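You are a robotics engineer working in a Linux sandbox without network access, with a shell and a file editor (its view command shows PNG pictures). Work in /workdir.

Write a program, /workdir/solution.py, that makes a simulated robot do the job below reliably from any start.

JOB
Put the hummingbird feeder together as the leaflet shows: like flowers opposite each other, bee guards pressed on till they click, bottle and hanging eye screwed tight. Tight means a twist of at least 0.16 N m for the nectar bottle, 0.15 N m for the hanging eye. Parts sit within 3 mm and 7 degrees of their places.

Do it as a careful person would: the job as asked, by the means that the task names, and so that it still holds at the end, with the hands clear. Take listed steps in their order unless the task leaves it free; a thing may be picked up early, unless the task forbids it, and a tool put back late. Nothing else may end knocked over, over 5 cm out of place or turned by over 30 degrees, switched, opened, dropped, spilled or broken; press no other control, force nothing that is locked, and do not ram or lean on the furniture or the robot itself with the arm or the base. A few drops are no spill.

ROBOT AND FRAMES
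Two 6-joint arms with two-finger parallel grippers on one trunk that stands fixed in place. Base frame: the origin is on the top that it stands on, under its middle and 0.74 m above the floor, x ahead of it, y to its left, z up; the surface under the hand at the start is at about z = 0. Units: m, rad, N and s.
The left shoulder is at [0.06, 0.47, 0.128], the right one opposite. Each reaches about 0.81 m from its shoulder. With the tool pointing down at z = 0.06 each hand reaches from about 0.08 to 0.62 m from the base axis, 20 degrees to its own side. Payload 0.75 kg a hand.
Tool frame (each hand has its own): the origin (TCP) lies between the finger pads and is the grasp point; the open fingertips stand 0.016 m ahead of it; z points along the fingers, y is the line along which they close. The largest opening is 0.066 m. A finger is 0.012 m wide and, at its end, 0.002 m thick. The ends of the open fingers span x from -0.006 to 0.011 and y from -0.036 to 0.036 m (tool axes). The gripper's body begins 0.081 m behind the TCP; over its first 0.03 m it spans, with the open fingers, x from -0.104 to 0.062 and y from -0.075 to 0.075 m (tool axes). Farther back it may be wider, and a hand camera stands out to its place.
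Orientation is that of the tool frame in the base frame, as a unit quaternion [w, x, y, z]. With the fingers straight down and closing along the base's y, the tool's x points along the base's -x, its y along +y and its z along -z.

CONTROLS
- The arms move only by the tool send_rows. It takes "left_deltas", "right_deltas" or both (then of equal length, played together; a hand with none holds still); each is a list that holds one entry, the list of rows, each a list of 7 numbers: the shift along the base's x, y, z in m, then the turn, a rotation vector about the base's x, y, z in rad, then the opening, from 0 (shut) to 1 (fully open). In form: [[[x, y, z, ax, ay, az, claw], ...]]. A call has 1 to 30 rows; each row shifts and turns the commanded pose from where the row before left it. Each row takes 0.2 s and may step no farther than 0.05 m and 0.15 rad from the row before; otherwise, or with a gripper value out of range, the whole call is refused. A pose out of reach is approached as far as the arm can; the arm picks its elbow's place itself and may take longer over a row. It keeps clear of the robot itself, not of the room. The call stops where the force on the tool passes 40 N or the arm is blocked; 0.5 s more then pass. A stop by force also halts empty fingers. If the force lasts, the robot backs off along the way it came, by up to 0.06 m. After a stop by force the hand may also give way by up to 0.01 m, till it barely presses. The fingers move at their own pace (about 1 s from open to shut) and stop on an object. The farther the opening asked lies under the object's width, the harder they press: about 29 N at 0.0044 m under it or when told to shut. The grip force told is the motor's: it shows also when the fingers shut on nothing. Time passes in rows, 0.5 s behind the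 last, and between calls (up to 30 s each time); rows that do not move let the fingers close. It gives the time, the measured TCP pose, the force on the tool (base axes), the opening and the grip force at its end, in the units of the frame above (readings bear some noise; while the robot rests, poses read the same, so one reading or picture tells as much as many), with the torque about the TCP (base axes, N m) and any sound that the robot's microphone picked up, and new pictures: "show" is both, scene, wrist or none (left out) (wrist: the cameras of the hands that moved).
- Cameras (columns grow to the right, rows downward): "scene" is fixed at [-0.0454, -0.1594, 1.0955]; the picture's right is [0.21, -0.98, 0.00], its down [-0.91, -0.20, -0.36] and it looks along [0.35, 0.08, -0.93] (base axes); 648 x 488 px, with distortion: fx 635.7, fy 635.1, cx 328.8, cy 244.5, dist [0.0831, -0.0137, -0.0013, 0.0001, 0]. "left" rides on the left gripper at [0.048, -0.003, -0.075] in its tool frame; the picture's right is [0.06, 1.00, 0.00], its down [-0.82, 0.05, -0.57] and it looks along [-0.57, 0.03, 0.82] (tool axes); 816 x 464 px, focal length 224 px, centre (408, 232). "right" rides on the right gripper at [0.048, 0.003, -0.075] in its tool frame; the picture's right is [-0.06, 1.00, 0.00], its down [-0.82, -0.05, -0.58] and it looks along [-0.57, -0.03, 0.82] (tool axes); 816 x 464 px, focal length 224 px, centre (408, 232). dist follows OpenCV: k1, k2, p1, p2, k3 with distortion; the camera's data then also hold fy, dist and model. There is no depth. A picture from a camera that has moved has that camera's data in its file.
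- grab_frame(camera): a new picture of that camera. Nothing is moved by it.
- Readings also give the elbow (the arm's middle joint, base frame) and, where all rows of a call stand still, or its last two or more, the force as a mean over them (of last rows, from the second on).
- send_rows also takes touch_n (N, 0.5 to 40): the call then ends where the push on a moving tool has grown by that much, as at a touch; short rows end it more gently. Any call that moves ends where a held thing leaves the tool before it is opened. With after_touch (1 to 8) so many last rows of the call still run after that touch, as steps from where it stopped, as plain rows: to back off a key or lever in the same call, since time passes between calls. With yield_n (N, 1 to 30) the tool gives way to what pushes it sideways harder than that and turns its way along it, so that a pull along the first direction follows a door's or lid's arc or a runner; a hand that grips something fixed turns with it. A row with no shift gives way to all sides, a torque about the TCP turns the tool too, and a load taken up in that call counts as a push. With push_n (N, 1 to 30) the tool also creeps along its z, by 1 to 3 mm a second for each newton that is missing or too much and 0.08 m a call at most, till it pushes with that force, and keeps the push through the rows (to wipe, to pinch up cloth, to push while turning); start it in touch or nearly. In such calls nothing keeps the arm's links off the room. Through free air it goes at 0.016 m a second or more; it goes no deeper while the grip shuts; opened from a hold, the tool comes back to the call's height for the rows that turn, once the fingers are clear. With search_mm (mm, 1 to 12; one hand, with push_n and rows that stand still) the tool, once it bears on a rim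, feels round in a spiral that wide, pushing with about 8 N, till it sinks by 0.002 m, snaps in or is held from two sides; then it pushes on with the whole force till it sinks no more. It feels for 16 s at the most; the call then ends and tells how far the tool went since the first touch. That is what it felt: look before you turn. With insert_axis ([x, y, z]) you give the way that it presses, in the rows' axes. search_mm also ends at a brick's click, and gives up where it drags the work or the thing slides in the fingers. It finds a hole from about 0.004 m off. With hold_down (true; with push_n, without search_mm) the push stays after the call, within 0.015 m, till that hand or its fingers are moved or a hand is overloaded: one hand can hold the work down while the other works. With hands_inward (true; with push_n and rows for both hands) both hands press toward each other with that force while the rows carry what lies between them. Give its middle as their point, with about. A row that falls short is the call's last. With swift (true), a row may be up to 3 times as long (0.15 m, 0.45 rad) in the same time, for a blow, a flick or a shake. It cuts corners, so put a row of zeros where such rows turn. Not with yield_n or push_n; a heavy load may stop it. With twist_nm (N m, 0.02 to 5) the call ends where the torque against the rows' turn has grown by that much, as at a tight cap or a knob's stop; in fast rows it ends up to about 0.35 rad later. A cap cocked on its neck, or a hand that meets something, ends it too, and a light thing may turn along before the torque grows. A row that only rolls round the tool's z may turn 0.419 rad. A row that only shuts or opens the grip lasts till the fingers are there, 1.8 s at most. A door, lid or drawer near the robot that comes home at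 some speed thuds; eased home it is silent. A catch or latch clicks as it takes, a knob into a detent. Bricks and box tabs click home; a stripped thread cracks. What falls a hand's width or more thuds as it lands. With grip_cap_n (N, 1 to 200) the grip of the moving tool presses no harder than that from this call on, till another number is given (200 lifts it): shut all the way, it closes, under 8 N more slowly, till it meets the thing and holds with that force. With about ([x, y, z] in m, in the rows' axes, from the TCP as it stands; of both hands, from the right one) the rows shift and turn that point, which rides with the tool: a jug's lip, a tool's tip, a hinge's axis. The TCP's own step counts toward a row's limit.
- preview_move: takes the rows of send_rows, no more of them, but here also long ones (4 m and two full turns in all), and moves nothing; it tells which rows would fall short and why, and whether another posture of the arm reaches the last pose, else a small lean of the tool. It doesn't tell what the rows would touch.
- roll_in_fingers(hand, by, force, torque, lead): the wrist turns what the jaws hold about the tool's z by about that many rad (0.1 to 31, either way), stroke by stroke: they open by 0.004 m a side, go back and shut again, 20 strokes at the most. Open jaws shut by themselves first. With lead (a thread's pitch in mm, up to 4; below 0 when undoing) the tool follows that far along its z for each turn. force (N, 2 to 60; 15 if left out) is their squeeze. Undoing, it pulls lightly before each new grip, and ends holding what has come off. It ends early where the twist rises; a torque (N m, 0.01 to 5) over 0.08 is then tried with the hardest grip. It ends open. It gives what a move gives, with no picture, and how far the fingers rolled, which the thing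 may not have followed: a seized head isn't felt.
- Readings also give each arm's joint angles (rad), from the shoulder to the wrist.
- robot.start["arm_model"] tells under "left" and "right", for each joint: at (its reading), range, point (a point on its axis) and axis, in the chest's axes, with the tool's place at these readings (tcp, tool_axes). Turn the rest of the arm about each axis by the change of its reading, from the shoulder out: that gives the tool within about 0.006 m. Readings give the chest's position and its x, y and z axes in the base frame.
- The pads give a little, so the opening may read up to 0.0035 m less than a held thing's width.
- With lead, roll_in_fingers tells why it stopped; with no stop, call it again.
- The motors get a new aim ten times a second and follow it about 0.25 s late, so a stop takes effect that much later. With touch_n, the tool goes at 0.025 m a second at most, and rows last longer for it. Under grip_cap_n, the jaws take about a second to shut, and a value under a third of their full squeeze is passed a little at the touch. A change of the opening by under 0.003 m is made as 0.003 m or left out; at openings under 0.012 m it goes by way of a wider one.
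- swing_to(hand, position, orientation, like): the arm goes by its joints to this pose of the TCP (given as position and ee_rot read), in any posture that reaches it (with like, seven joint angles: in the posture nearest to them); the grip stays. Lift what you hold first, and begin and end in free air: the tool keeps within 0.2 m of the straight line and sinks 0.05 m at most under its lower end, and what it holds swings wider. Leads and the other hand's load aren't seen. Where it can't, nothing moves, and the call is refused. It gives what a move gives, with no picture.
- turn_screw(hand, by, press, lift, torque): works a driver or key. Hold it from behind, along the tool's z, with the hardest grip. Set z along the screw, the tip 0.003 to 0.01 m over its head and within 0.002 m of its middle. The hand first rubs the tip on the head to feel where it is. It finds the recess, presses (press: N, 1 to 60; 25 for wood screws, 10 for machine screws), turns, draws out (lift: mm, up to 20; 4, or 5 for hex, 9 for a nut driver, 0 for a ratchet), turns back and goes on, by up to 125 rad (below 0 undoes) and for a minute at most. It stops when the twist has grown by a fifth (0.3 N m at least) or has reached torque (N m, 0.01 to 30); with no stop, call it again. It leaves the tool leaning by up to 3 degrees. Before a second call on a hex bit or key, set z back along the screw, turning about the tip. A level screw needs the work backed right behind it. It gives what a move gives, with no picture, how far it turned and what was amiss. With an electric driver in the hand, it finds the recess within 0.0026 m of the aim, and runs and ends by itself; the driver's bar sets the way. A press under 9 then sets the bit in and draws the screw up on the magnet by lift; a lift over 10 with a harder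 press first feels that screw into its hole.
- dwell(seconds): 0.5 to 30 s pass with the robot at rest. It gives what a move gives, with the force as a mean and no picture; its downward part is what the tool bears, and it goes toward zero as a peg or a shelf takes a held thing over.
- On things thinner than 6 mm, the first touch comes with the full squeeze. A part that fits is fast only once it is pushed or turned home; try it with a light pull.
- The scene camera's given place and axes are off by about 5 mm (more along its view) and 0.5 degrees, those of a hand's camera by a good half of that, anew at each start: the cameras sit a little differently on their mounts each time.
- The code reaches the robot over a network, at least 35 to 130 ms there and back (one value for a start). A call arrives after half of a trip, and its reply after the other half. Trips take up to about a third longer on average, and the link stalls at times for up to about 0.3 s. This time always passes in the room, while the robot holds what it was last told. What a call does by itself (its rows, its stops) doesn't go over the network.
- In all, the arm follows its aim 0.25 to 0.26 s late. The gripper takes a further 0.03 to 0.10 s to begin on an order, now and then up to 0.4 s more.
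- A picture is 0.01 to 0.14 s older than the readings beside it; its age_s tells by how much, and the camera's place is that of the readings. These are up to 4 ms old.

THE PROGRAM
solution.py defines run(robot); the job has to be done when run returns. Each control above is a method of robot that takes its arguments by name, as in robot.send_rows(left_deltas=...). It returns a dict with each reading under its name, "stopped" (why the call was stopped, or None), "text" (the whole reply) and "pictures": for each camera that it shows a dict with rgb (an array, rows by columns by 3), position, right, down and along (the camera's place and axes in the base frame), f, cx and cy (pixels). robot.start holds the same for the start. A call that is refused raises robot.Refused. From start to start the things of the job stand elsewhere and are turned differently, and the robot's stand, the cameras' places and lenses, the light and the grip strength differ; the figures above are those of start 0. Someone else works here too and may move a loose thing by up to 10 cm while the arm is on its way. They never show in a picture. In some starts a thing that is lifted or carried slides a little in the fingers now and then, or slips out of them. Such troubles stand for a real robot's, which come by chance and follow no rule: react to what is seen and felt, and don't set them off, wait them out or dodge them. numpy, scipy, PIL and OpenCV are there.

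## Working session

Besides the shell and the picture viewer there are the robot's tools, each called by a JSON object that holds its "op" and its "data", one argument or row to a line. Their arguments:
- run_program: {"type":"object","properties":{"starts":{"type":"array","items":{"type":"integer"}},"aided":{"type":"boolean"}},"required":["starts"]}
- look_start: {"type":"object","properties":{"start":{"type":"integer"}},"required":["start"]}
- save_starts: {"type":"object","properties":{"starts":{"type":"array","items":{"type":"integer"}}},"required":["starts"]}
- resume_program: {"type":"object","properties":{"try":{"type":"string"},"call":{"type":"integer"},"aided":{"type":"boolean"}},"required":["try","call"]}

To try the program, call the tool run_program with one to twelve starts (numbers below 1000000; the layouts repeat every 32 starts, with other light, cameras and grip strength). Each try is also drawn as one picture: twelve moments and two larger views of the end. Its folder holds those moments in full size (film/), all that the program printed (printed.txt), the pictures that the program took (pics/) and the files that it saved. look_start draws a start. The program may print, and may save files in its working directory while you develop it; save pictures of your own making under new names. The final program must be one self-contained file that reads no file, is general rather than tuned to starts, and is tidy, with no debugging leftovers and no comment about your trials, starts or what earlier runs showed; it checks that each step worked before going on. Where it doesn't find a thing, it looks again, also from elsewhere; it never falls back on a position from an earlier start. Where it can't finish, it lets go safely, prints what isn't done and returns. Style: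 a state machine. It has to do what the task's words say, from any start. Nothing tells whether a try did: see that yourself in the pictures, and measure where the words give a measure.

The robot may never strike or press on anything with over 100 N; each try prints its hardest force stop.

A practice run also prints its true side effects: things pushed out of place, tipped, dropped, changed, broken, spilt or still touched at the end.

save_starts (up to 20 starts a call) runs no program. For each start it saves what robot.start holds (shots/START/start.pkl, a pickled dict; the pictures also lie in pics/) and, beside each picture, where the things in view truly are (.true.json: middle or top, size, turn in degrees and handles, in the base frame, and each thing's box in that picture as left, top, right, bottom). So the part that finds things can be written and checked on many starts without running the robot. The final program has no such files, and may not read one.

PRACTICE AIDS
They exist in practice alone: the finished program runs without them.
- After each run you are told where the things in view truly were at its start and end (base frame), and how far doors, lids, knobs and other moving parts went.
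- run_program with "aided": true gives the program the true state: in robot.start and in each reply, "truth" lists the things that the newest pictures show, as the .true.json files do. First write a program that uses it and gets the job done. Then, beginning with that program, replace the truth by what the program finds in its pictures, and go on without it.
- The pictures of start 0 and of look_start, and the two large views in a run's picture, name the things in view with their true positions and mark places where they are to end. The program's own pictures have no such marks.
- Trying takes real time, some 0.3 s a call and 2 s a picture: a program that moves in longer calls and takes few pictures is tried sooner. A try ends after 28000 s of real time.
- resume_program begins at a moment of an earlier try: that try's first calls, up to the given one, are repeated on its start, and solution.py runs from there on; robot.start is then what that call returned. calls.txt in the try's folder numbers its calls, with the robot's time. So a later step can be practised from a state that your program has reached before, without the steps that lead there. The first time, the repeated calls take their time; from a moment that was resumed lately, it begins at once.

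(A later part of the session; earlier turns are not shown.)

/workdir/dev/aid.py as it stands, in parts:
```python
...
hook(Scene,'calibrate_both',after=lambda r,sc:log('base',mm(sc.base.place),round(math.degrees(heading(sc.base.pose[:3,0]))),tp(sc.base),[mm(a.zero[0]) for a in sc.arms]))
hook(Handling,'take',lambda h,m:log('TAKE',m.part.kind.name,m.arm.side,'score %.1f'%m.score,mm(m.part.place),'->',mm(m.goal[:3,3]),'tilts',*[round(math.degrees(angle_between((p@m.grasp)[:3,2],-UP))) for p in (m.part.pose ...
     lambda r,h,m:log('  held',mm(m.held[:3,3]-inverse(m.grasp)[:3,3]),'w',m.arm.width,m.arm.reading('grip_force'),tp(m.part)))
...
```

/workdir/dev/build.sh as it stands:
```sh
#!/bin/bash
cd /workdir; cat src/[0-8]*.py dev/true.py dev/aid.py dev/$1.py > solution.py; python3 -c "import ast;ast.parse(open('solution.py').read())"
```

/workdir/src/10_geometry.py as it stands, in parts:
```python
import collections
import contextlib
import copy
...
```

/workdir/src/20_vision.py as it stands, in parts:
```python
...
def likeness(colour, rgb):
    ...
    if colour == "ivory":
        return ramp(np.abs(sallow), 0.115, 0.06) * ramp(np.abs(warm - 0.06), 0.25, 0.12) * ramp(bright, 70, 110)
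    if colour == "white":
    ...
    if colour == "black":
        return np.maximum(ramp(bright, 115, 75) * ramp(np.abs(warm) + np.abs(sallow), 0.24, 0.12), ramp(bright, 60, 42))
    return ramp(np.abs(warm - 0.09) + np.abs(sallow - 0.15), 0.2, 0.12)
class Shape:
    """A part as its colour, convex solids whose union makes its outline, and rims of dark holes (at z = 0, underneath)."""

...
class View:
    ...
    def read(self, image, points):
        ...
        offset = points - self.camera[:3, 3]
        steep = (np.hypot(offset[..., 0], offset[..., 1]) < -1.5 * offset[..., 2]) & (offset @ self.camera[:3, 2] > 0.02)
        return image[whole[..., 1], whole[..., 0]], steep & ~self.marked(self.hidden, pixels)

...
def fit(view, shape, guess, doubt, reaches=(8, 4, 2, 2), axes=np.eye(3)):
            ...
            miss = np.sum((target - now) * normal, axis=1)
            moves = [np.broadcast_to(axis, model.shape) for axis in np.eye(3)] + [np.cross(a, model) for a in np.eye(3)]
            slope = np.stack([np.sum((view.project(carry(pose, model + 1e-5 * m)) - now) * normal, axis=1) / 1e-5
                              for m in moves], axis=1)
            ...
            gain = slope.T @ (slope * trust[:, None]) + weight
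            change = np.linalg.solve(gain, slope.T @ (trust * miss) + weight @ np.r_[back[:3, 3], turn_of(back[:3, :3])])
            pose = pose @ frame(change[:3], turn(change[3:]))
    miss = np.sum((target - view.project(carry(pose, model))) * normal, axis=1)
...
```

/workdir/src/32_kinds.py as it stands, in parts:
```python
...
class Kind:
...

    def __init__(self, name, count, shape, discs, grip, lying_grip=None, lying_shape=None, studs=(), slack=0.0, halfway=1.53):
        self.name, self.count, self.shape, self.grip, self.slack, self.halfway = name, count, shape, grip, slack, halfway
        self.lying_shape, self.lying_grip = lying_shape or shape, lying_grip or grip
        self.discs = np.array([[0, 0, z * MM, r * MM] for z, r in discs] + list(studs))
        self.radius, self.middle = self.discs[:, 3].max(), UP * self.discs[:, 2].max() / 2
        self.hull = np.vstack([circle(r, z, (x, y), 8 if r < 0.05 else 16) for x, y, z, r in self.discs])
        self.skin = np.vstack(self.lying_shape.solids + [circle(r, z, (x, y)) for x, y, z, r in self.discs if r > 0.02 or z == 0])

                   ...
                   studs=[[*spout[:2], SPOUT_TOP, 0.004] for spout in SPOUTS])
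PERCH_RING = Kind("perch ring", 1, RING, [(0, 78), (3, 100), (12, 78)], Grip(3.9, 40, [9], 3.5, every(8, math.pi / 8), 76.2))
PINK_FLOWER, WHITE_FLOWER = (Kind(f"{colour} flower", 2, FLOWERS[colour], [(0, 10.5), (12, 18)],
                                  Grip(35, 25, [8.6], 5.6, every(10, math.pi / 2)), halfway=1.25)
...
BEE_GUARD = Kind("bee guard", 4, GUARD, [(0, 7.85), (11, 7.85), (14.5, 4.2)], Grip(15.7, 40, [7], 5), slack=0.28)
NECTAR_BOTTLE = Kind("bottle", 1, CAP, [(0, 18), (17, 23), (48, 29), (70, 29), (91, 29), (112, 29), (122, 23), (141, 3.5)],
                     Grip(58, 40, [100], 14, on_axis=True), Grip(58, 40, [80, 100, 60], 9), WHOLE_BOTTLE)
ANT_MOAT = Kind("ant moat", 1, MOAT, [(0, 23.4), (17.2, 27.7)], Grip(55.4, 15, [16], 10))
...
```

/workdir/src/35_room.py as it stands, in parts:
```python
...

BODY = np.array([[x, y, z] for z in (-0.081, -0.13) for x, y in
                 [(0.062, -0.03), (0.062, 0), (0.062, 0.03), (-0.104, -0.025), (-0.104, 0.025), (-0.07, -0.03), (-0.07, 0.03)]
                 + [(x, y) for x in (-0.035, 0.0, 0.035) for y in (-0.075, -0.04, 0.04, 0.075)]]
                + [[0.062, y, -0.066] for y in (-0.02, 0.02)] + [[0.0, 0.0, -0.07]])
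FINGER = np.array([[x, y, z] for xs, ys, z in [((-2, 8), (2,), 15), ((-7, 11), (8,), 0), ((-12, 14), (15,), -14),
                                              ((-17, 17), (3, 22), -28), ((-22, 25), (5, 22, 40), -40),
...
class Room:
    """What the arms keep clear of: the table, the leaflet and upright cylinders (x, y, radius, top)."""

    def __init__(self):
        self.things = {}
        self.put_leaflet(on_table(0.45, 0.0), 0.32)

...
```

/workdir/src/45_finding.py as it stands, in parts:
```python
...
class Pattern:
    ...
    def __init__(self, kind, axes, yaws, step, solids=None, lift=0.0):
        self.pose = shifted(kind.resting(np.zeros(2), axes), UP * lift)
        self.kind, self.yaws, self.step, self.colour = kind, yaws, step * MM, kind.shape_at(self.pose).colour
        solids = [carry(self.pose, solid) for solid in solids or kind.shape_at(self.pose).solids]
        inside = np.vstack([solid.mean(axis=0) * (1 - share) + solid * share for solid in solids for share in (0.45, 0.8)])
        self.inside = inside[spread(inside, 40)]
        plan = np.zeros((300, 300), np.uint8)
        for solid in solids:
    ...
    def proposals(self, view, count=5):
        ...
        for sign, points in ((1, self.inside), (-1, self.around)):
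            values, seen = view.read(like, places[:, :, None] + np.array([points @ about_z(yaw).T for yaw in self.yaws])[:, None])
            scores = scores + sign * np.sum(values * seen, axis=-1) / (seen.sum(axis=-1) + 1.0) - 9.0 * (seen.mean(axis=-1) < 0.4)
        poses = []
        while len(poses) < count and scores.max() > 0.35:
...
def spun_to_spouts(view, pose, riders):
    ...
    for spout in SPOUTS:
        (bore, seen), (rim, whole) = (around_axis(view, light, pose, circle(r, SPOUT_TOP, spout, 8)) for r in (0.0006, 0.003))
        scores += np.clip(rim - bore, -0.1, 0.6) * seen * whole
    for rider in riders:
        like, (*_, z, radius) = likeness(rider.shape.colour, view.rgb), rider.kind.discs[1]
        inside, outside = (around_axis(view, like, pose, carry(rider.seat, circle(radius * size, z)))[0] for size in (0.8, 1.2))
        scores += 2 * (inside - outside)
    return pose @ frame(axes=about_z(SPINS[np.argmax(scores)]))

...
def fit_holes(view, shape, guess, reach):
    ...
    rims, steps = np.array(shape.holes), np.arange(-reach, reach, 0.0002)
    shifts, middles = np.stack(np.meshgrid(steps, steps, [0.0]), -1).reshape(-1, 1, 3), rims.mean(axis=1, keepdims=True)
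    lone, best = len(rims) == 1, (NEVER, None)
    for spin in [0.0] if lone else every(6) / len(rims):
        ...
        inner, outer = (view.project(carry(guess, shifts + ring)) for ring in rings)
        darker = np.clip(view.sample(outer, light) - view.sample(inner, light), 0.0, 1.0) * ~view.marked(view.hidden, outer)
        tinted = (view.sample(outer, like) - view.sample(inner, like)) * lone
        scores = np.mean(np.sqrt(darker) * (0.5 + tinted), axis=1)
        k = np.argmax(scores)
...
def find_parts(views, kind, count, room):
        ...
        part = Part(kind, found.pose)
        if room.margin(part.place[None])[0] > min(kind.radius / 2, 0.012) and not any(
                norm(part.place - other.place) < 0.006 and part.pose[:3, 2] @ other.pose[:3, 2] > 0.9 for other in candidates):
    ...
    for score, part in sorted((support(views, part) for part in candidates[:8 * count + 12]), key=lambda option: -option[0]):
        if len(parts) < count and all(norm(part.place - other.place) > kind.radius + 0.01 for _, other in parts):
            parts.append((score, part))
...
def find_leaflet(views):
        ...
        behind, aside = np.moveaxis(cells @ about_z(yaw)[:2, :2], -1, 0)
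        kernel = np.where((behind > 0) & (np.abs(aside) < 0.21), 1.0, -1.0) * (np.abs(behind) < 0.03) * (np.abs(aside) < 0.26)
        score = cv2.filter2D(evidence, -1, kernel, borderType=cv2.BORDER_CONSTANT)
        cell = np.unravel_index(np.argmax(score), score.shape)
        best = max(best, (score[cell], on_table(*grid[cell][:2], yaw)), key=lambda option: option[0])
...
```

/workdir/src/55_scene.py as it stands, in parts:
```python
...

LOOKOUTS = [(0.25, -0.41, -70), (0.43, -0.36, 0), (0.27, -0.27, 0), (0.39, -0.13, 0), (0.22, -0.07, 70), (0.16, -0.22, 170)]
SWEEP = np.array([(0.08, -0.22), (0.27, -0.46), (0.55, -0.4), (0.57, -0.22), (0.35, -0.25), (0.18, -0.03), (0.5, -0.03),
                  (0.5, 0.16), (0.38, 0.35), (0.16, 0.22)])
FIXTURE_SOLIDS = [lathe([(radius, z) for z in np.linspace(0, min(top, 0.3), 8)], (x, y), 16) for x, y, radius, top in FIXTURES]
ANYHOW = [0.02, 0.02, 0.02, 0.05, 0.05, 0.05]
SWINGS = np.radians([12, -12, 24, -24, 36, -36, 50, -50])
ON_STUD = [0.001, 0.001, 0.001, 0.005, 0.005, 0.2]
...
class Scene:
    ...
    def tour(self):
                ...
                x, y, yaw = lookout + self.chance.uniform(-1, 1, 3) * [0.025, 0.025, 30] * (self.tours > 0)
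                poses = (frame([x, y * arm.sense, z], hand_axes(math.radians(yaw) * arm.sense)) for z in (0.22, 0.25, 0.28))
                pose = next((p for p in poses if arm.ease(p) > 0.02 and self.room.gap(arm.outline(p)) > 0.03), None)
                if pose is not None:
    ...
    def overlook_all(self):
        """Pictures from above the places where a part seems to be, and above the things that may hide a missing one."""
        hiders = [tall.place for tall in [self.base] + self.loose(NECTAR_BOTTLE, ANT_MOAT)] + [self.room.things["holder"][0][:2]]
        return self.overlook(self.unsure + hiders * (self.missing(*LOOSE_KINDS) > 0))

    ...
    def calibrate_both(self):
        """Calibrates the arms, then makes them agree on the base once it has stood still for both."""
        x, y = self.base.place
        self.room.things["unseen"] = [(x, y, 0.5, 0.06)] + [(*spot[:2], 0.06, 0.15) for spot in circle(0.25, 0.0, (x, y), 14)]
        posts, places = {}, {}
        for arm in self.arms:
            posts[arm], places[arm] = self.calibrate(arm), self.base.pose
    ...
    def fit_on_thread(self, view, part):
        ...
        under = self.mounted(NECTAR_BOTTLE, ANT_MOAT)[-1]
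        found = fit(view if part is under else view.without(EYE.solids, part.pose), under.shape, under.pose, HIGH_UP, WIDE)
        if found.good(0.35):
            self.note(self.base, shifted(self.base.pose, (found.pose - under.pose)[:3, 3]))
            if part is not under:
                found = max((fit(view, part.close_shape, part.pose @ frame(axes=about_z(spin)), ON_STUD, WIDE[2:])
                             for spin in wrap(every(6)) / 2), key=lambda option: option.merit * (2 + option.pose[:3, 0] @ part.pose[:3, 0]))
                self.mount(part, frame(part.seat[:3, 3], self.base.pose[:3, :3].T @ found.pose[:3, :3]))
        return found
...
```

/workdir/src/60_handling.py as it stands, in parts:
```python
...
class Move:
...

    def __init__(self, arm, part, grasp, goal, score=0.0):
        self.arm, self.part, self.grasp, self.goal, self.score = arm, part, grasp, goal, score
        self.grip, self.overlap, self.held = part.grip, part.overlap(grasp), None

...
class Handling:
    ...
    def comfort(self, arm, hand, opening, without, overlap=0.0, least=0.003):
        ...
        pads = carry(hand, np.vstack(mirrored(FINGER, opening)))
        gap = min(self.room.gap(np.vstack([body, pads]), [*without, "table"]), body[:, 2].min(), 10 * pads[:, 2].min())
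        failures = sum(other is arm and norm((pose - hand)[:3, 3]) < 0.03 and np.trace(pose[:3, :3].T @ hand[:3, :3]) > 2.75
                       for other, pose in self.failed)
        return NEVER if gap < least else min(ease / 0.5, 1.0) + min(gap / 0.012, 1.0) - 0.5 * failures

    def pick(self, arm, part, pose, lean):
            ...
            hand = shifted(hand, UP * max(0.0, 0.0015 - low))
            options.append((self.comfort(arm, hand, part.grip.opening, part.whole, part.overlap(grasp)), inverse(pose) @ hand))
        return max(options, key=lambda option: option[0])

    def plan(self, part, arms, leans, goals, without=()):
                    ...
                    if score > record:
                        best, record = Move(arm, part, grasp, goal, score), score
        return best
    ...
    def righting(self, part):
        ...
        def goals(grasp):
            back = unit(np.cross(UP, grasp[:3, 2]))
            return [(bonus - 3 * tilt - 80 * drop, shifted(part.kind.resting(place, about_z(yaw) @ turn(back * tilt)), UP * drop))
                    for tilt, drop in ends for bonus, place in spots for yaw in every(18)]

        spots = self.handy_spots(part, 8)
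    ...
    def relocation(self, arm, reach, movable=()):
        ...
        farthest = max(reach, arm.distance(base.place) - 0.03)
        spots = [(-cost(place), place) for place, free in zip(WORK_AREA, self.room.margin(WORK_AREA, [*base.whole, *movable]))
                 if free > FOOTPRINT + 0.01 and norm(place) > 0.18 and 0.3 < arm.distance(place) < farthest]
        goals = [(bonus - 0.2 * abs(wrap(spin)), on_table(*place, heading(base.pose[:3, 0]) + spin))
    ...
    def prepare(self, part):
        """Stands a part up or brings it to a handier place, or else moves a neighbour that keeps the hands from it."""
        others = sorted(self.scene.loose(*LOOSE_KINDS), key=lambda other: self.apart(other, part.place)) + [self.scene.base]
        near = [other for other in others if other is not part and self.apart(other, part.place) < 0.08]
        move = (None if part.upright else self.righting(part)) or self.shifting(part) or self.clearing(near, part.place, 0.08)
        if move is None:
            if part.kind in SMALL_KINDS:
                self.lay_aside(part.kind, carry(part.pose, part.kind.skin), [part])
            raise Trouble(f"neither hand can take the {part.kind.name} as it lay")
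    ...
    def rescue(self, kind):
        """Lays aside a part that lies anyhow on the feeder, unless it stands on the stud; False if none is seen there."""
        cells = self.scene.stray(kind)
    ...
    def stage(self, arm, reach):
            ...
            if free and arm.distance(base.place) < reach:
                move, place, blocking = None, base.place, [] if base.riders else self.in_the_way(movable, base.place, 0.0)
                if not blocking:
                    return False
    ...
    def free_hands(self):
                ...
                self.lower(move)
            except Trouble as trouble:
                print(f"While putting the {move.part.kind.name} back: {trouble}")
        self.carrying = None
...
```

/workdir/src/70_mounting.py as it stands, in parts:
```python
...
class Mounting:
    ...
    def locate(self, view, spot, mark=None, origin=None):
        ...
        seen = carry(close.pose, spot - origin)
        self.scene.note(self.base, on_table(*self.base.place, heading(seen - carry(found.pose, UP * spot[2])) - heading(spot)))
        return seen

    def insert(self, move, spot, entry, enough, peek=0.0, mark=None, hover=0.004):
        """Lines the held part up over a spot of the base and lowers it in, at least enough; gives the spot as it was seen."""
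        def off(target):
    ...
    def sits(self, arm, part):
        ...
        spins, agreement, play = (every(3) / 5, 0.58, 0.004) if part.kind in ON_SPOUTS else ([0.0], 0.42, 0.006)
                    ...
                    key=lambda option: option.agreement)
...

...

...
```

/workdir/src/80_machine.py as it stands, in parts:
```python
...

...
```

```bash
cd /workdir; cp -r src tmp/src_030b; cat > tmp/p.py <<'EOF'
import sys; sys.path.insert(0,'/workdir/dev')
from ed import sub, between
f='src/10_geometry.py'
sub(f,'import collections\n','''"""Puts the hummingbird feeder together: ring, flowers, bee guards, bottle, ant moat and hanging eye.

The hand cameras find the parts by fitting their outlines, after both arms have been calibrated on the feeder's base.
Job, at the end of the file, is the state machine; it uses Mounting and Handling, which use Scene and Arm.
Lengths are in metres and in the base frame unless millimetres are named.
"""
import collections
''')
f='src/20_vision.py'
sub(f,'''        return ramp(np.abs(sallow), 0.115, 0.06) * ramp(np.abs(warm - 0.06), 0.25, 0.12) * ramp(bright, 70, 110)''','''        return ramp(np.abs(sallow), 0.115, 0.06) * ramp(np.abs(warm - 0.06), 0.25, 0.12) * ramp(bright, 70, 110)''')
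sub(f,'''        return np.maximum(ramp(bright, 115, 75) * ramp(np.abs(warm) + np.abs(sallow), 0.24, 0.12), ramp(bright, 60, 42))''','''        grey = ramp(np.abs(warm) + np.abs(sallow), 0.24, 0.12)
        return np.maximum(ramp(bright, 115, 75) * grey, ramp(bright, 60, 42))''')
sub(f,'''    """A part as its colour, convex solids whose union makes its outline, and rims of dark holes (at z = 0, underneath)."""''','''    """A part as its colour, convex solids that make its outline, and rims of dark holes (underneath if at z = 0)."""''')
sub(f,'''        steep = (np.hypot(offset[..., 0], offset[..., 1]) < -1.5 * offset[..., 2]) & (offset @ self.camera[:3, 2] > 0.02)
        return image[whole[..., 1], whole[..., 0]], steep & ~self.marked(self.hidden, pixels)''','''        steep = np.hypot(offset[..., 0], offset[..., 1]) < -1.5 * offset[..., 2]
        ahead = offset @ self.camera[:3, 2] > 0.02
        return image[whole[..., 1], whole[..., 0]], steep & ahead & ~self.marked(self.hidden, pixels)''')
sub(f,'''            moves = [np.broadcast_to(axis, model.shape) for axis in np.eye(3)] + [np.cross(a, model) for a in np.eye(3)]
''','''            moves = [*np.eye(3), *(np.cross(axis, model) for axis in np.eye(3))]
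''')
sub(f,'''            change = np.linalg.solve(gain, slope.T @ (trust * miss) + weight @ np.r_[back[:3, 3], turn_of(back[:3, :3])])
''','''            pull = slope.T @ (trust * miss) + weight @ np.r_[back[:3, 3], turn_of(back[:3, :3])]
            change = np.linalg.solve(gain, pull)
''')
f='src/30_parts.py'
sub(f,'''ROUND_BASE = Shape("red", [turned((76, 6), (76, 11), count=72), turned((72, 11), (72, 28.5), (68.4, 34), count=72), COLLAR],
                   [circle(0.019, COLLAR_TOP)])''','''FLANGE = turned((76, 6), (76, 11), count=72)
ROUND_BASE = Shape("red", [FLANGE, turned((72, 11), (72, 28.5), (68.4, 34), count=72), COLLAR],
                   [circle(0.019, COLLAR_TOP)])''')
between(f,'FLOWERS = {name','GUARD = Shape','''BLOSSOM = [turned((6.85, 5.7), (6.85, 11.6), centre=petal, count=14) for petal in PETALS]
FLOWERS = {name: Shape(colour, BLOSSOM + [turned((10.5, 0), (10.5, 12), count=20)],
                       [circle(0.00485, z, count=16) for z in (0.012, 0.0)])
           for name, colour in (("pink", "pink"), ("white", "ivory"))}
''')
sub(f,'''    return mirrored([[27, 17, -40], [27, 300, -40], [-24, 4, -40], [-30, 4, -55], [-200, 4, -60], [-200, 300, -60]], opening)''','''    return mirrored([[27, 17, -40], [27, 300, -40], [-24, 4, -40],
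                     [-30, 4, -55], [-200, 4, -60], [-200, 300, -60]], opening)''')
f='src/32_kinds.py'
sub(f,'''    def __init__(self, name, count, shape, discs, grip, lying_grip=None, lying_shape=None, studs=(), slack=0.0, halfway=1.53):
        self.name, self.count, self.shape, self.grip, self.slack, self.halfway = name, count, shape, grip, slack, halfway
''','''    def __init__(self, name, count, shape, discs, grip, lying_grip=None, lying_shape=None, studs=(),
                 slack=0.0, halfway=1.53):
        self.name, self.count, self.shape, self.grip = name, count, shape, grip
        self.slack, self.halfway = slack, halfway
''')
sub(f,'''        self.skin = np.vstack(self.lying_shape.solids + [circle(r, z, (x, y)) for x, y, z, r in self.discs if r > 0.02 or z == 0])''','''        rims = [circle(r, z, (x, y)) for x, y, z, r in self.discs if r > 0.02 or z == 0]
        self.skin = np.vstack(self.lying_shape.solids + rims)''')
sub(f,'''[(0, 78), (3, 100), (12, 78)], Grip(3.9''','''[(0, 78), (3, 100), (12, 78)],
                  Grip(3.9''')
sub(f,'''NECTAR_BOTTLE = Kind("bottle", 1, CAP, [(0, 18)''','''NECTAR_BOTTLE = Kind("bottle", 1, CAP,
                     [(0, 18)''')
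f='src/35_room.py'
between(f,'BODY = np.array','FINGER = np.array','''BODY = np.array([[x, y, z] for z in (-0.081, -0.13) for x, y in
                 [(0.062, -0.03), (0.062, 0), (0.062, 0.03), (-0.104, -0.025), (-0.104, 0.025), (-0.07, -0.03),
                  (-0.07, 0.03), *itertools.product((-0.035, 0.0, 0.035), (-0.075, -0.04, 0.04, 0.075))]]
                + [[0.062, y, -0.066] for y in (-0.02, 0.02)] + [[0.0, 0.0, -0.07]])
''')
sub(f,'''    """What the arms keep clear of: the table, the leaflet and upright cylinders (x, y, radius, top)."""
''','''    """What the arms keep clear of: the table, the leaflet and upright cylinders (x, y, radius, top).

    Until the leaflet has been seen, they keep off a wide stretch of the table's far side.
    """
''')
f='src/40_arm.py'
sub(f,'''            for j in np.flatnonzero((np.abs(last) > 0.0015) & (np.abs(self.joints - before) > 0.008) | (np.abs(last) > 0.02)):
''','''            sliding = (np.abs(last) > 0.0015) & (np.abs(self.joints - before) > 0.008) | (np.abs(last) > 0.02)
            for j in np.flatnonzero(sliding):
''')
sub(f,'''"""How far the command has to run ahead of each joint, backwards and forwards; the shoulder's load adds to it."""''','''"""How far the command has to run ahead of each joint, backwards and forwards; the load adds to it."""''')
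sub(f,'''        forearm = frame(pose[:3, 3] - WRIST_TO_TCP * pose[:3, 2], None if q is None else about_z(self.sense * q[0]) @ about_y(q[1] + q[2]))
''','''        axes = None if q is None else about_z(self.sense * q[0]) @ about_y(q[1] + q[2])
        forearm = frame(pose[:3, 3] - WRIST_TO_TCP * pose[:3, 2], axes)
''')
sub(f,'''            result = self.joints_for(shifted(pose, UP * height + homeward * unit((self.home - pose)[:3, 3] * [1, 1, 0])))
''','''            aside = homeward * unit((self.home - pose)[:3, 3] * [1, 1, 0])
            result = self.joints_for(shifted(pose, UP * height + aside))
''')
sub(f,'''            via = first + chance.uniform() * (last - first) + chance.normal(0, [0.25, 0.3, 0.3, 0, 0.2, 0.5]) - [0, 0.25, 0, 0, 0, 0]
''','''            via = first + chance.uniform() * (last - first) - 0.25 * SHOULDER
            via += chance.normal(0, [0.25, 0.3, 0.3, 0, 0.2, 0.5])
''')
sub(f,'''        start = self.joints
        ends, best = (gap(start), gap(goal)), (-1.0, [goal])
''','''        def wanted(q):
            return min(0.03, *(there - 0.002 + 0.05 * norm(q - end) for end, there in ends))

        start = self.joints
        ends, best = [(end, gap(end)) for end in (start, goal)], (-1.0, [goal])
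''')
between(f,'            samples = np.vstack([np.linspace(a, b, 3','            if slack >= 0','''            legs = [np.linspace(a, b, 3 + int(np.abs(b - a).max() / 0.06)) for a, b in zip(path, path[1:])]
            slack = min(gap(q) - wanted(q) for q in np.vstack(legs))
''')
sub(f,'''"""Backs off and comes up to the pose again, each joint from the same side, till a point in the hand lands there."""''','''"""Backs off and comes up again, each joint from the same side, till a point in the hand lands at the pose."""''')
sub(f,'''        self.clicks += any(line.startswith("heard") and ("snap" in line or "click" in line) for line in reply["text"].splitlines())
''','''        heard = [line for line in reply["text"].splitlines() if line.startswith("heard")]
        self.clicks += any("snap" in line or "click" in line for line in heard)
''')
f='src/45_finding.py'
sub(f,'''        self.kind, self.yaws, self.step, self.colour = kind, yaws, step * MM, kind.shape_at(self.pose).colour
        solids = [carry(self.pose, solid) for solid in solids or kind.shape_at(self.pose).solids]
        inside = np.vstack([solid.mean(axis=0) * (1 - share) + solid * share for solid in solids for share in (0.45, 0.8)])
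''','''        self.kind, self.yaws, self.step, self.colour = kind, yaws, step * MM, kind.shape_at(self.pose).colour
        solids = [carry(self.pose, solid) for solid in solids or kind.shape_at(self.pose).solids]
        inside = np.vstack([solid.mean(axis=0) * (1 - share) + solid * share
                            for solid in solids for share in (0.45, 0.8)])
''')
between(f,'            values, seen = view.read(like, places[:, :, None]','        poses = []','''            spun = np.array([points @ about_z(yaw).T for yaw in self.yaws])
            values, seen = view.read(like, places[:, :, None] + spun[:, None])
            scores = scores + sign * np.sum(values * seen, axis=-1) / (seen.sum(axis=-1) + 1.0)
            scores -= 9.0 * (seen.mean(axis=-1) < 0.4)
''')
sub(f,'''        (bore, seen), (rim, whole) = (around_axis(view, light, pose, circle(r, SPOUT_TOP, spout, 8)) for r in (0.0006, 0.003))
''','''        (bore, seen), (rim, whole) = (around_axis(view, light, pose, circle(radius, SPOUT_TOP, spout, 8))
                                      for radius in (0.0006, 0.003))
''')
sub(f,'''        inside, outside = (around_axis(view, like, pose, carry(rider.seat, circle(radius * size, z)))[0] for size in (0.8, 1.2))
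''','''        inside, outside = (around_axis(view, like, pose, carry(rider.seat, circle(radius * size, z)))[0]
                           for size in (0.8, 1.2))
''')
sub(f,'''    shifts, middles = np.stack(np.meshgrid(steps, steps, [0.0]), -1).reshape(-1, 1, 3), rims.mean(axis=1, keepdims=True)
''','''    shifts = np.stack(np.meshgrid(steps, steps, [0.0]), -1).reshape(-1, 1, 3)
    middles = rims.mean(axis=1, keepdims=True)
''')
sub(f,'''        darker = np.clip(view.sample(outer, light) - view.sample(inner, light), 0.0, 1.0) * ~view.marked(view.hidden, outer)
''','''        darker = np.clip(view.sample(outer, light) - view.sample(inner, light), 0.0, 1.0)
        darker *= ~view.marked(view.hidden, outer)
''')
between(f,'        if room.margin(part.place[None])[0] > min','        if len(parts) < count and all','''        known = any(norm(part.place - other.place) < 0.006 and part.pose[:3, 2] @ other.pose[:3, 2] > 0.9
                    for other in candidates)
        if not known and room.margin(part.place[None])[0] > min(kind.radius / 2, 0.012):
            candidates.append(part)
    supported = [support(views, part) for part in candidates[:8 * count + 12]]
    for score, part in sorted(supported, key=lambda option: -option[0]):
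''')
sub(f,'''        kernel = np.where((behind > 0) & (np.abs(aside) < 0.21), 1.0, -1.0) * (np.abs(behind) < 0.03) * (np.abs(aside) < 0.26)
''','''        kernel = np.where((behind > 0) & (np.abs(aside) < 0.21), 1.0, -1.0)
        kernel *= (np.abs(behind) < 0.03) & (np.abs(aside) < 0.26)
''')
f='src/50_calibration.py'
between(f,'        found = fit(view, Shape("dark"','    def seat_with','''        shape = Shape("dark", fingers(self.arm.width))
        found = fit(view, shape, np.eye(4), [0.003] * 3 + [1e-5] * 3, (14, 10, 6, 4, 2, 2))
        if found.good(0.5):
            self.tips = -found.pose[:3, 3], weights(found.spread[:3, :3], [0.0005] * 3)

''')
between(f,'        weight = np.linalg.cholesky(np.linalg.inv(found','        self.sightings.append','''        weight = weights(found.spread, [0.0003] * 3 + [0.003] * 3)
''')
sub(f,'''class Calibration:''','''def weights(covariance, least):
    """The matrix that scales misses to units of their doubt, which is no less than least."""
    return np.linalg.cholesky(np.linalg.inv(covariance + np.diag(np.square(least)))).T


class Calibration:''')
sub(f,'''        self.sightings, self.pictures, self.tips = [], [], None
''','''        self.sightings, self.pictures, self.tips, self.last_view = [], [], None, None
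''')
sub(f,'''                result.append(self.tips[1] @ (x[6:9] + np.cross(x[9:12], [0, 0, 0.008] - self.seat[:3, 3]) - self.tips[0]))
''','''                shift, weight = self.tips
                result.append(weight @ (x[6:9] + np.cross(x[9:12], UP * 0.008 - self.seat[:3, 3]) - shift))
''')
sub(f,'''        best = least_squares(misses, start, x_scale=np.r_[self.DOUBT, [0.01] * 3 * len(groups)], loss="cauchy", f_scale=3)
''','''        scales = np.r_[self.DOUBT, [0.01] * 3 * len(groups)]
        best = least_squares(misses, start, x_scale=scales, loss="cauchy", f_scale=3)
''')
f='src/55_scene.py'
sub(f,'''(0.39, -0.13, 0), (0.22''','''(0.39, -0.13, 0),
            (0.22''')
sub(f,'''LOOKOUTS = [''','''LOOKOUTS = [''')
between(f,'SWEEP = np.array','ANYHOW =','''SWEEP = np.array([(0.08, -0.22), (0.27, -0.46), (0.55, -0.4), (0.57, -0.22), (0.35, -0.25),
                  (0.18, -0.03), (0.5, -0.03), (0.5, 0.16), (0.38, 0.35), (0.16, 0.22)])
FIXTURE_SOLIDS = [lathe([(radius, z) for z in np.linspace(0, min(top, 0.3), 8)], (x, y), 16)
                  for x, y, radius, top in FIXTURES]
''')
sub(f,'''                poses = (frame([x, y * arm.sense, z], hand_axes(math.radians(yaw) * arm.sense)) for z in (0.22, 0.25, 0.28))
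''','''                axes = hand_axes(math.radians(yaw) * arm.sense)
                poses = (frame([x, y * arm.sense, z], axes) for z in (0.22, 0.25, 0.28))
''')
between(f,'        """Pictures from above the places where a part seems','        return self.overlook(self.unsure','''        """Pictures from above the places where a part seems to be, and above things that may hide a missing one."""
        hiders = [tall.place for tall in [self.base] + self.loose(NECTAR_BOTTLE, ANT_MOAT)]
        hiders.append(self.room.things["holder"][0][:2])
''')
sub(f,'''        self.room.things["unseen"] = [(x, y, 0.5, 0.06)] + [(*spot[:2], 0.06, 0.15) for spot in circle(0.25, 0.0, (x, y), 14)]
''','''        bottles = [(*spot[:2], 0.06, 0.15) for spot in circle(0.25, 0.0, (x, y), 14)]
        self.room.things["unseen"] = [(x, y, 0.5, 0.06)] + bottles
''')
sub(f,'''        """Calibrates the arms, then makes them agree on the base once it has stood still for both."""
''','''        """Calibrates the arms, then makes them agree on the base once it has stood still for both.

        The other parts have not been found yet, so room is left for low ones all round and for a standing bottle.
        """
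''')
sub(f,'''        found = fit(view if part is under else view.without(EYE.solids, part.pose), under.shape, under.pose, HIGH_UP, WIDE)
''','''        clear = view if part is under else view.without(EYE.solids, part.pose)
        found = fit(clear, under.shape, under.pose, HIGH_UP, WIDE)
''')
between(f,'                found = max((fit(view, part.close_shape, part.pose @ frame(axes=about_z(spin)), ON_STUD','                self.mount(part, frame(part.seat','''                fits = [fit(view, part.close_shape, part.pose @ frame(axes=about_z(spin)), ON_STUD, WIDE[2:])
                        for spin in wrap(every(6)) / 2]
                found = max(fits, key=lambda option: option.merit * (2 + option.pose[:3, 0] @ part.pose[:3, 0]))
''')
f='src/60_handling.py'
sub(f,'''        gap = min(self.room.gap(np.vstack([body, pads]), [*without, "table"]), body[:, 2].min(), 10 * pads[:, 2].min())
        failures = sum(other is arm and norm((pose - hand)[:3, 3]) < 0.03 and np.trace(pose[:3, :3].T @ hand[:3, :3]) > 2.75
                       for other, pose in self.failed)
''','''        gap = min(self.room.gap(np.vstack([body, pads]), [*without, "table"]), body[:, 2].min(), 10 * pads[:, 2].min())
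        failures = sum(norm((pose - hand)[:3, 3]) < 0.03 and np.trace(pose[:3, :3].T @ hand[:3, :3]) > 2.75
                       for other, pose in self.failed if other is arm)
''')
sub(f,'''            options.append((self.comfort(arm, hand, part.grip.opening, part.whole, part.overlap(grasp)), inverse(pose) @ hand))
''','''            score = self.comfort(arm, hand, part.grip.opening, part.whole, part.overlap(grasp))
            options.append((score, inverse(pose) @ hand))
''')
sub(f,'''            return [(bonus - 3 * tilt - 80 * drop, shifted(part.kind.resting(place, about_z(yaw) @ turn(back * tilt)), UP * drop))
''','''            return [(bonus - 3 * tilt - 80 * drop,
                     shifted(part.kind.resting(place, about_z(yaw) @ turn(back * tilt)), UP * drop))
''')
sub(f,'''        spots = [(-cost(place), place) for place, free in zip(WORK_AREA, self.room.margin(WORK_AREA, [*base.whole, *movable]))
''','''        margins = self.room.margin(WORK_AREA, [*base.whole, *movable])
        spots = [(-cost(place), place) for place, free in zip(WORK_AREA, margins)
''')
between(f,'        others = sorted(self.scene.loose(*LOOSE_KINDS), key','        if move is None:\n            if part.kind in SMALL','''        others = sorted(self.scene.loose(*LOOSE_KINDS), key=lambda other: self.apart(other, part.place))
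        others.append(self.scene.base)
        near = [other for other in others if other is not part and self.apart(other, part.place) < 0.08]
        move = None if part.upright else self.righting(part)
        move = move or self.shifting(part) or self.clearing(near, part.place, 0.08)
''')
sub(f,'''"""Lays aside a part that lies anyhow on the feeder, unless it stands on the stud; False if none is seen there."""''','''"""Lays aside a part that lies anyhow on the feeder, unless it stands on the stud; False if none is seen."""''')
sub(f,'''                move, place, blocking = None, base.place, [] if base.riders else self.in_the_way(movable, base.place, 0.0)
''','''                move, place = None, base.place
                blocking = [] if base.riders else self.in_the_way(movable, base.place, 0.0)
''')
f='src/70_mounting.py'
sub(f,'''        self.scene.note(self.base, on_table(*self.base.place, heading(seen - carry(found.pose, UP * spot[2])) - heading(spot)))
''','''        yaw = heading(seen - carry(found.pose, UP * spot[2])) - heading(spot)
        self.scene.note(self.base, on_table(*self.base.place, yaw))
''')
sub(f,'''"""Lines the held part up over a spot of the base and lowers it in, at least enough; gives the spot as it was seen."""''','''"""Lines the held part up over a spot of the base and lowers it in, at least enough; gives the spot as seen."""''')
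sub(f,'''        found = max((fit(view, part.close_shape, pose @ frame(axes=about_z(spin)), SEATED, (8, 5, 3, 2)) for spin in spins),
                    key=lambda option: option.agreement)
''','''        fits = [fit(view, part.close_shape, pose @ frame(axes=about_z(spin)), SEATED, (8, 5, 3, 2)) for spin in spins]
        found = max(fits, key=lambda option: option.agreement)
''')
sub(f,'''"""The ring is let go with the fingertips just over the base, and brushed outwards so that it cannot hang on it."""''','''"""The ring is let go with the fingertips just over the base, and brushed outwards so as not to hang on it."""''')
sub(f,'''            self.release(move, frame(UP * RING_SEAT, spin[:3, :3]), True, 0.007 * unit((hand[:3, 3] - centre) * [1, 1, 0]))
''','''            outwards = unit((hand[:3, 3] - centre) * [1, 1, 0])
            self.release(move, frame(UP * RING_SEAT, spin[:3, :3]), True, 0.007 * outwards)
''')
sub(f,'''        moat = max((fit(view, MOAT, frame(foot - UP * gap), HIGH_UP, WIDE) for gap in (0.014, 0.026)), key=lambda found: found.merit)
''','''        fits = [fit(view, MOAT, frame(foot - UP * gap), HIGH_UP, WIDE) for gap in (0.014, 0.026)]
        moat = max(fits, key=lambda found: found.merit)
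''')
f='src/80_machine.py'
sub(f,'''            if not any(self.handling.rescue(kind) for kind in kinds if kind in SMALL_KINDS and self.scene.missing(kind)):
''','''            strays = [kind for kind in kinds if kind in SMALL_KINDS and self.scene.missing(kind)]
            if not any(map(self.handling.rescue, strays)):
''')
sub(f,'''        arm, reach = (self.scene.left, RING_REACH) if PERCH_RING in kinds and not resting else (self.scene.right, WORK_REACH)
''','''        for_ring = PERCH_RING in kinds and not resting
        arm, reach = (self.scene.left, RING_REACH) if for_ring else (self.scene.right, WORK_REACH)
''')
between(f,'    def ring(self):','    def recover(self)','''    def ring(self):
        busy = self.advance([PERCH_RING], self.mounting.ring, self.mounting.brush)
        return State.RING if busy else State.FLOWERS

    def flowers(self):
        busy = self.advance([PINK_FLOWER, WHITE_FLOWER], self.mounting.flower, self.mounting.recheck)
        return State.FLOWERS if busy else State.GUARDS

    def guards(self):
        busy = self.advance([BEE_GUARD], self.mounting.guard, self.mounting.press)
        return State.GUARDS if busy else State.BOTTLE

    def bottle(self):
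        busy = self.advance([NECTAR_BOTTLE], self.mounting.bottle, self.mounting.screw_again)
        return State.BOTTLE if busy else State.MOAT

    def moat(self):
        busy = self.advance([ANT_MOAT], self.mounting.moat, self.mounting.recheck)
        return State.MOAT if busy else State.EYE

    def eye(self):
        busy = self.advance([HANGING_EYE], self.mounting.eye, self.mounting.screw_again)
        return State.EYE if busy else State.FINISH

''')
sub(f,'''MOST_FASTENINGS, MOST_TROUBLES, MOST_MOVES = 2, 9, 40
''','''MOST_FASTENINGS, MOST_TROUBLES, MOST_MOVES = 2, 9, 40
SETBACKS = (Trouble, ValueError, LookupError, ArithmeticError, cv2.error)
''')
sub(f,'''            except Trouble as trouble:
                print(f"{state.name}''','''            except SETBACKS as trouble:
                print(f"{state.name}''')
sub(f,'''        except Trouble as trouble:
            print(f"The hands''','''        except SETBACKS as trouble:
            print(f"The hands''')
EOF
python3 tmp/p.py && awk 'length>120{print FILENAME":"FNR": "$0}' src/*.py; cat src/[0-8]*.py > tmp/all.py; python3 - <<'EOF'
import ast,re,collections
s=open('/workdir/tmp/all.py').read(); t=ast.parse(s)
names=[]
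for n in ast.walk(t):
    if isinstance(n,(ast.FunctionDef,ast.ClassDef)): names.append(n.name)
for n in t.body:
    if isinstance(n,ast.Assign):
        for x in ast.walk(n):
            if isinstance(x,ast.Name) and isinstance(x.ctx,ast.Store) and x.id.isupper(): names.append(x.id)
for n in ast.walk(t):
    if isinstance(n,ast.Attribute) and isinstance(n.ctx,ast.Store): names.append(n.attr)
print([n for n in set(names) if len(re.findall(r'\b'+n+r'\b',s))<2])
EOF
```

```text
['bend', 'recover']
```

```bash
cd /workdir; cat > tmp/p.py <<'EOF'
import sys; sys.path.insert(0,'/workdir/dev')
from ed import sub, between
between('src/10_geometry.py','def bend(','def on_table','')
EOF
python3 tmp/p.py; grep -n "bend(" dev/*.py | head -3; cat src/[0-8]*.py > tmp/all.py; python3 - <<'EOF'
import ast,re,collections
s=open('/workdir/tmp/all.py').read(); t=ast.parse(s)
st={n.attr for n in ast.walk(t) if isinstance(n,ast.Attribute) and isinstance(n.ctx,ast.Store)}
ld={n.attr for n in ast.walk(t) if isinstance(n,ast.Attribute) and isinstance(n.ctx,ast.Load)}
print(st-ld)
for f in ast.walk(t):
    if isinstance(f,ast.FunctionDef):
        loads={n.id for n in ast.walk(f) if isinstance(n,ast.Name) and isinstance(n.ctx,ast.Load)}
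        stores={n.id for n in ast.walk(f) if isinstance(n,ast.Name) and isinstance(n.ctx,ast.Store)}|{a.arg for a in f.args.args}
        u=stores-loads-{'_','self'}
        if u: print(f.name,u)
EOF
cd dev; export OMP_NUM_THREADS=1; bash dry2.sh "[0]" 19 | tail; timeout 500 python3 sv2.py 029_start128 029_start147
```

```text
{'score'}
moves 16.5 18
7 0 10 2s riL bo10> TROUBLE no loose bee guard is to be seen base [ 0.187 -0.019]
moves 15.6875 18
029_start128 missing 0 [('ant moat', 9, np.True_)] holder 4 [np.False_, np.True_, np.True_, np.True_, np.True_]
029_start147 missing 0 [('white flower', 10, np.True_), ('bee guard', 9, np.True_), ('bee guard', 8, np.True_)] holder 7 [np.False_, np.True_, np.True_, np.True_, np.True_]
```

```bash
cd /workdir; cat > tmp/p.py <<'EOF'
import sys; sys.path.insert(0,'/workdir/dev')
from ed import sub, between
f='src/60_handling.py'
sub(f,'''    def __init__(self, arm, part, grasp, goal, score=0.0):
        self.arm, self.part, self.grasp, self.goal, self.score = arm, part, grasp, goal, score
''','''    def __init__(self, arm, part, grasp, goal):
        self.arm, self.part, self.grasp, self.goal = arm, part, grasp, goal
''')
sub(f,'Move(arm, part, grasp, goal, score), score','Move(arm, part, grasp, goal), score')
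sub('dev/aid.py',"'score %.1f'%m.score,","")
EOF
python3 tmp/p.py; bash dev/build.sh full; cp -r src tmp/src_031
```

```text
(no output)
```

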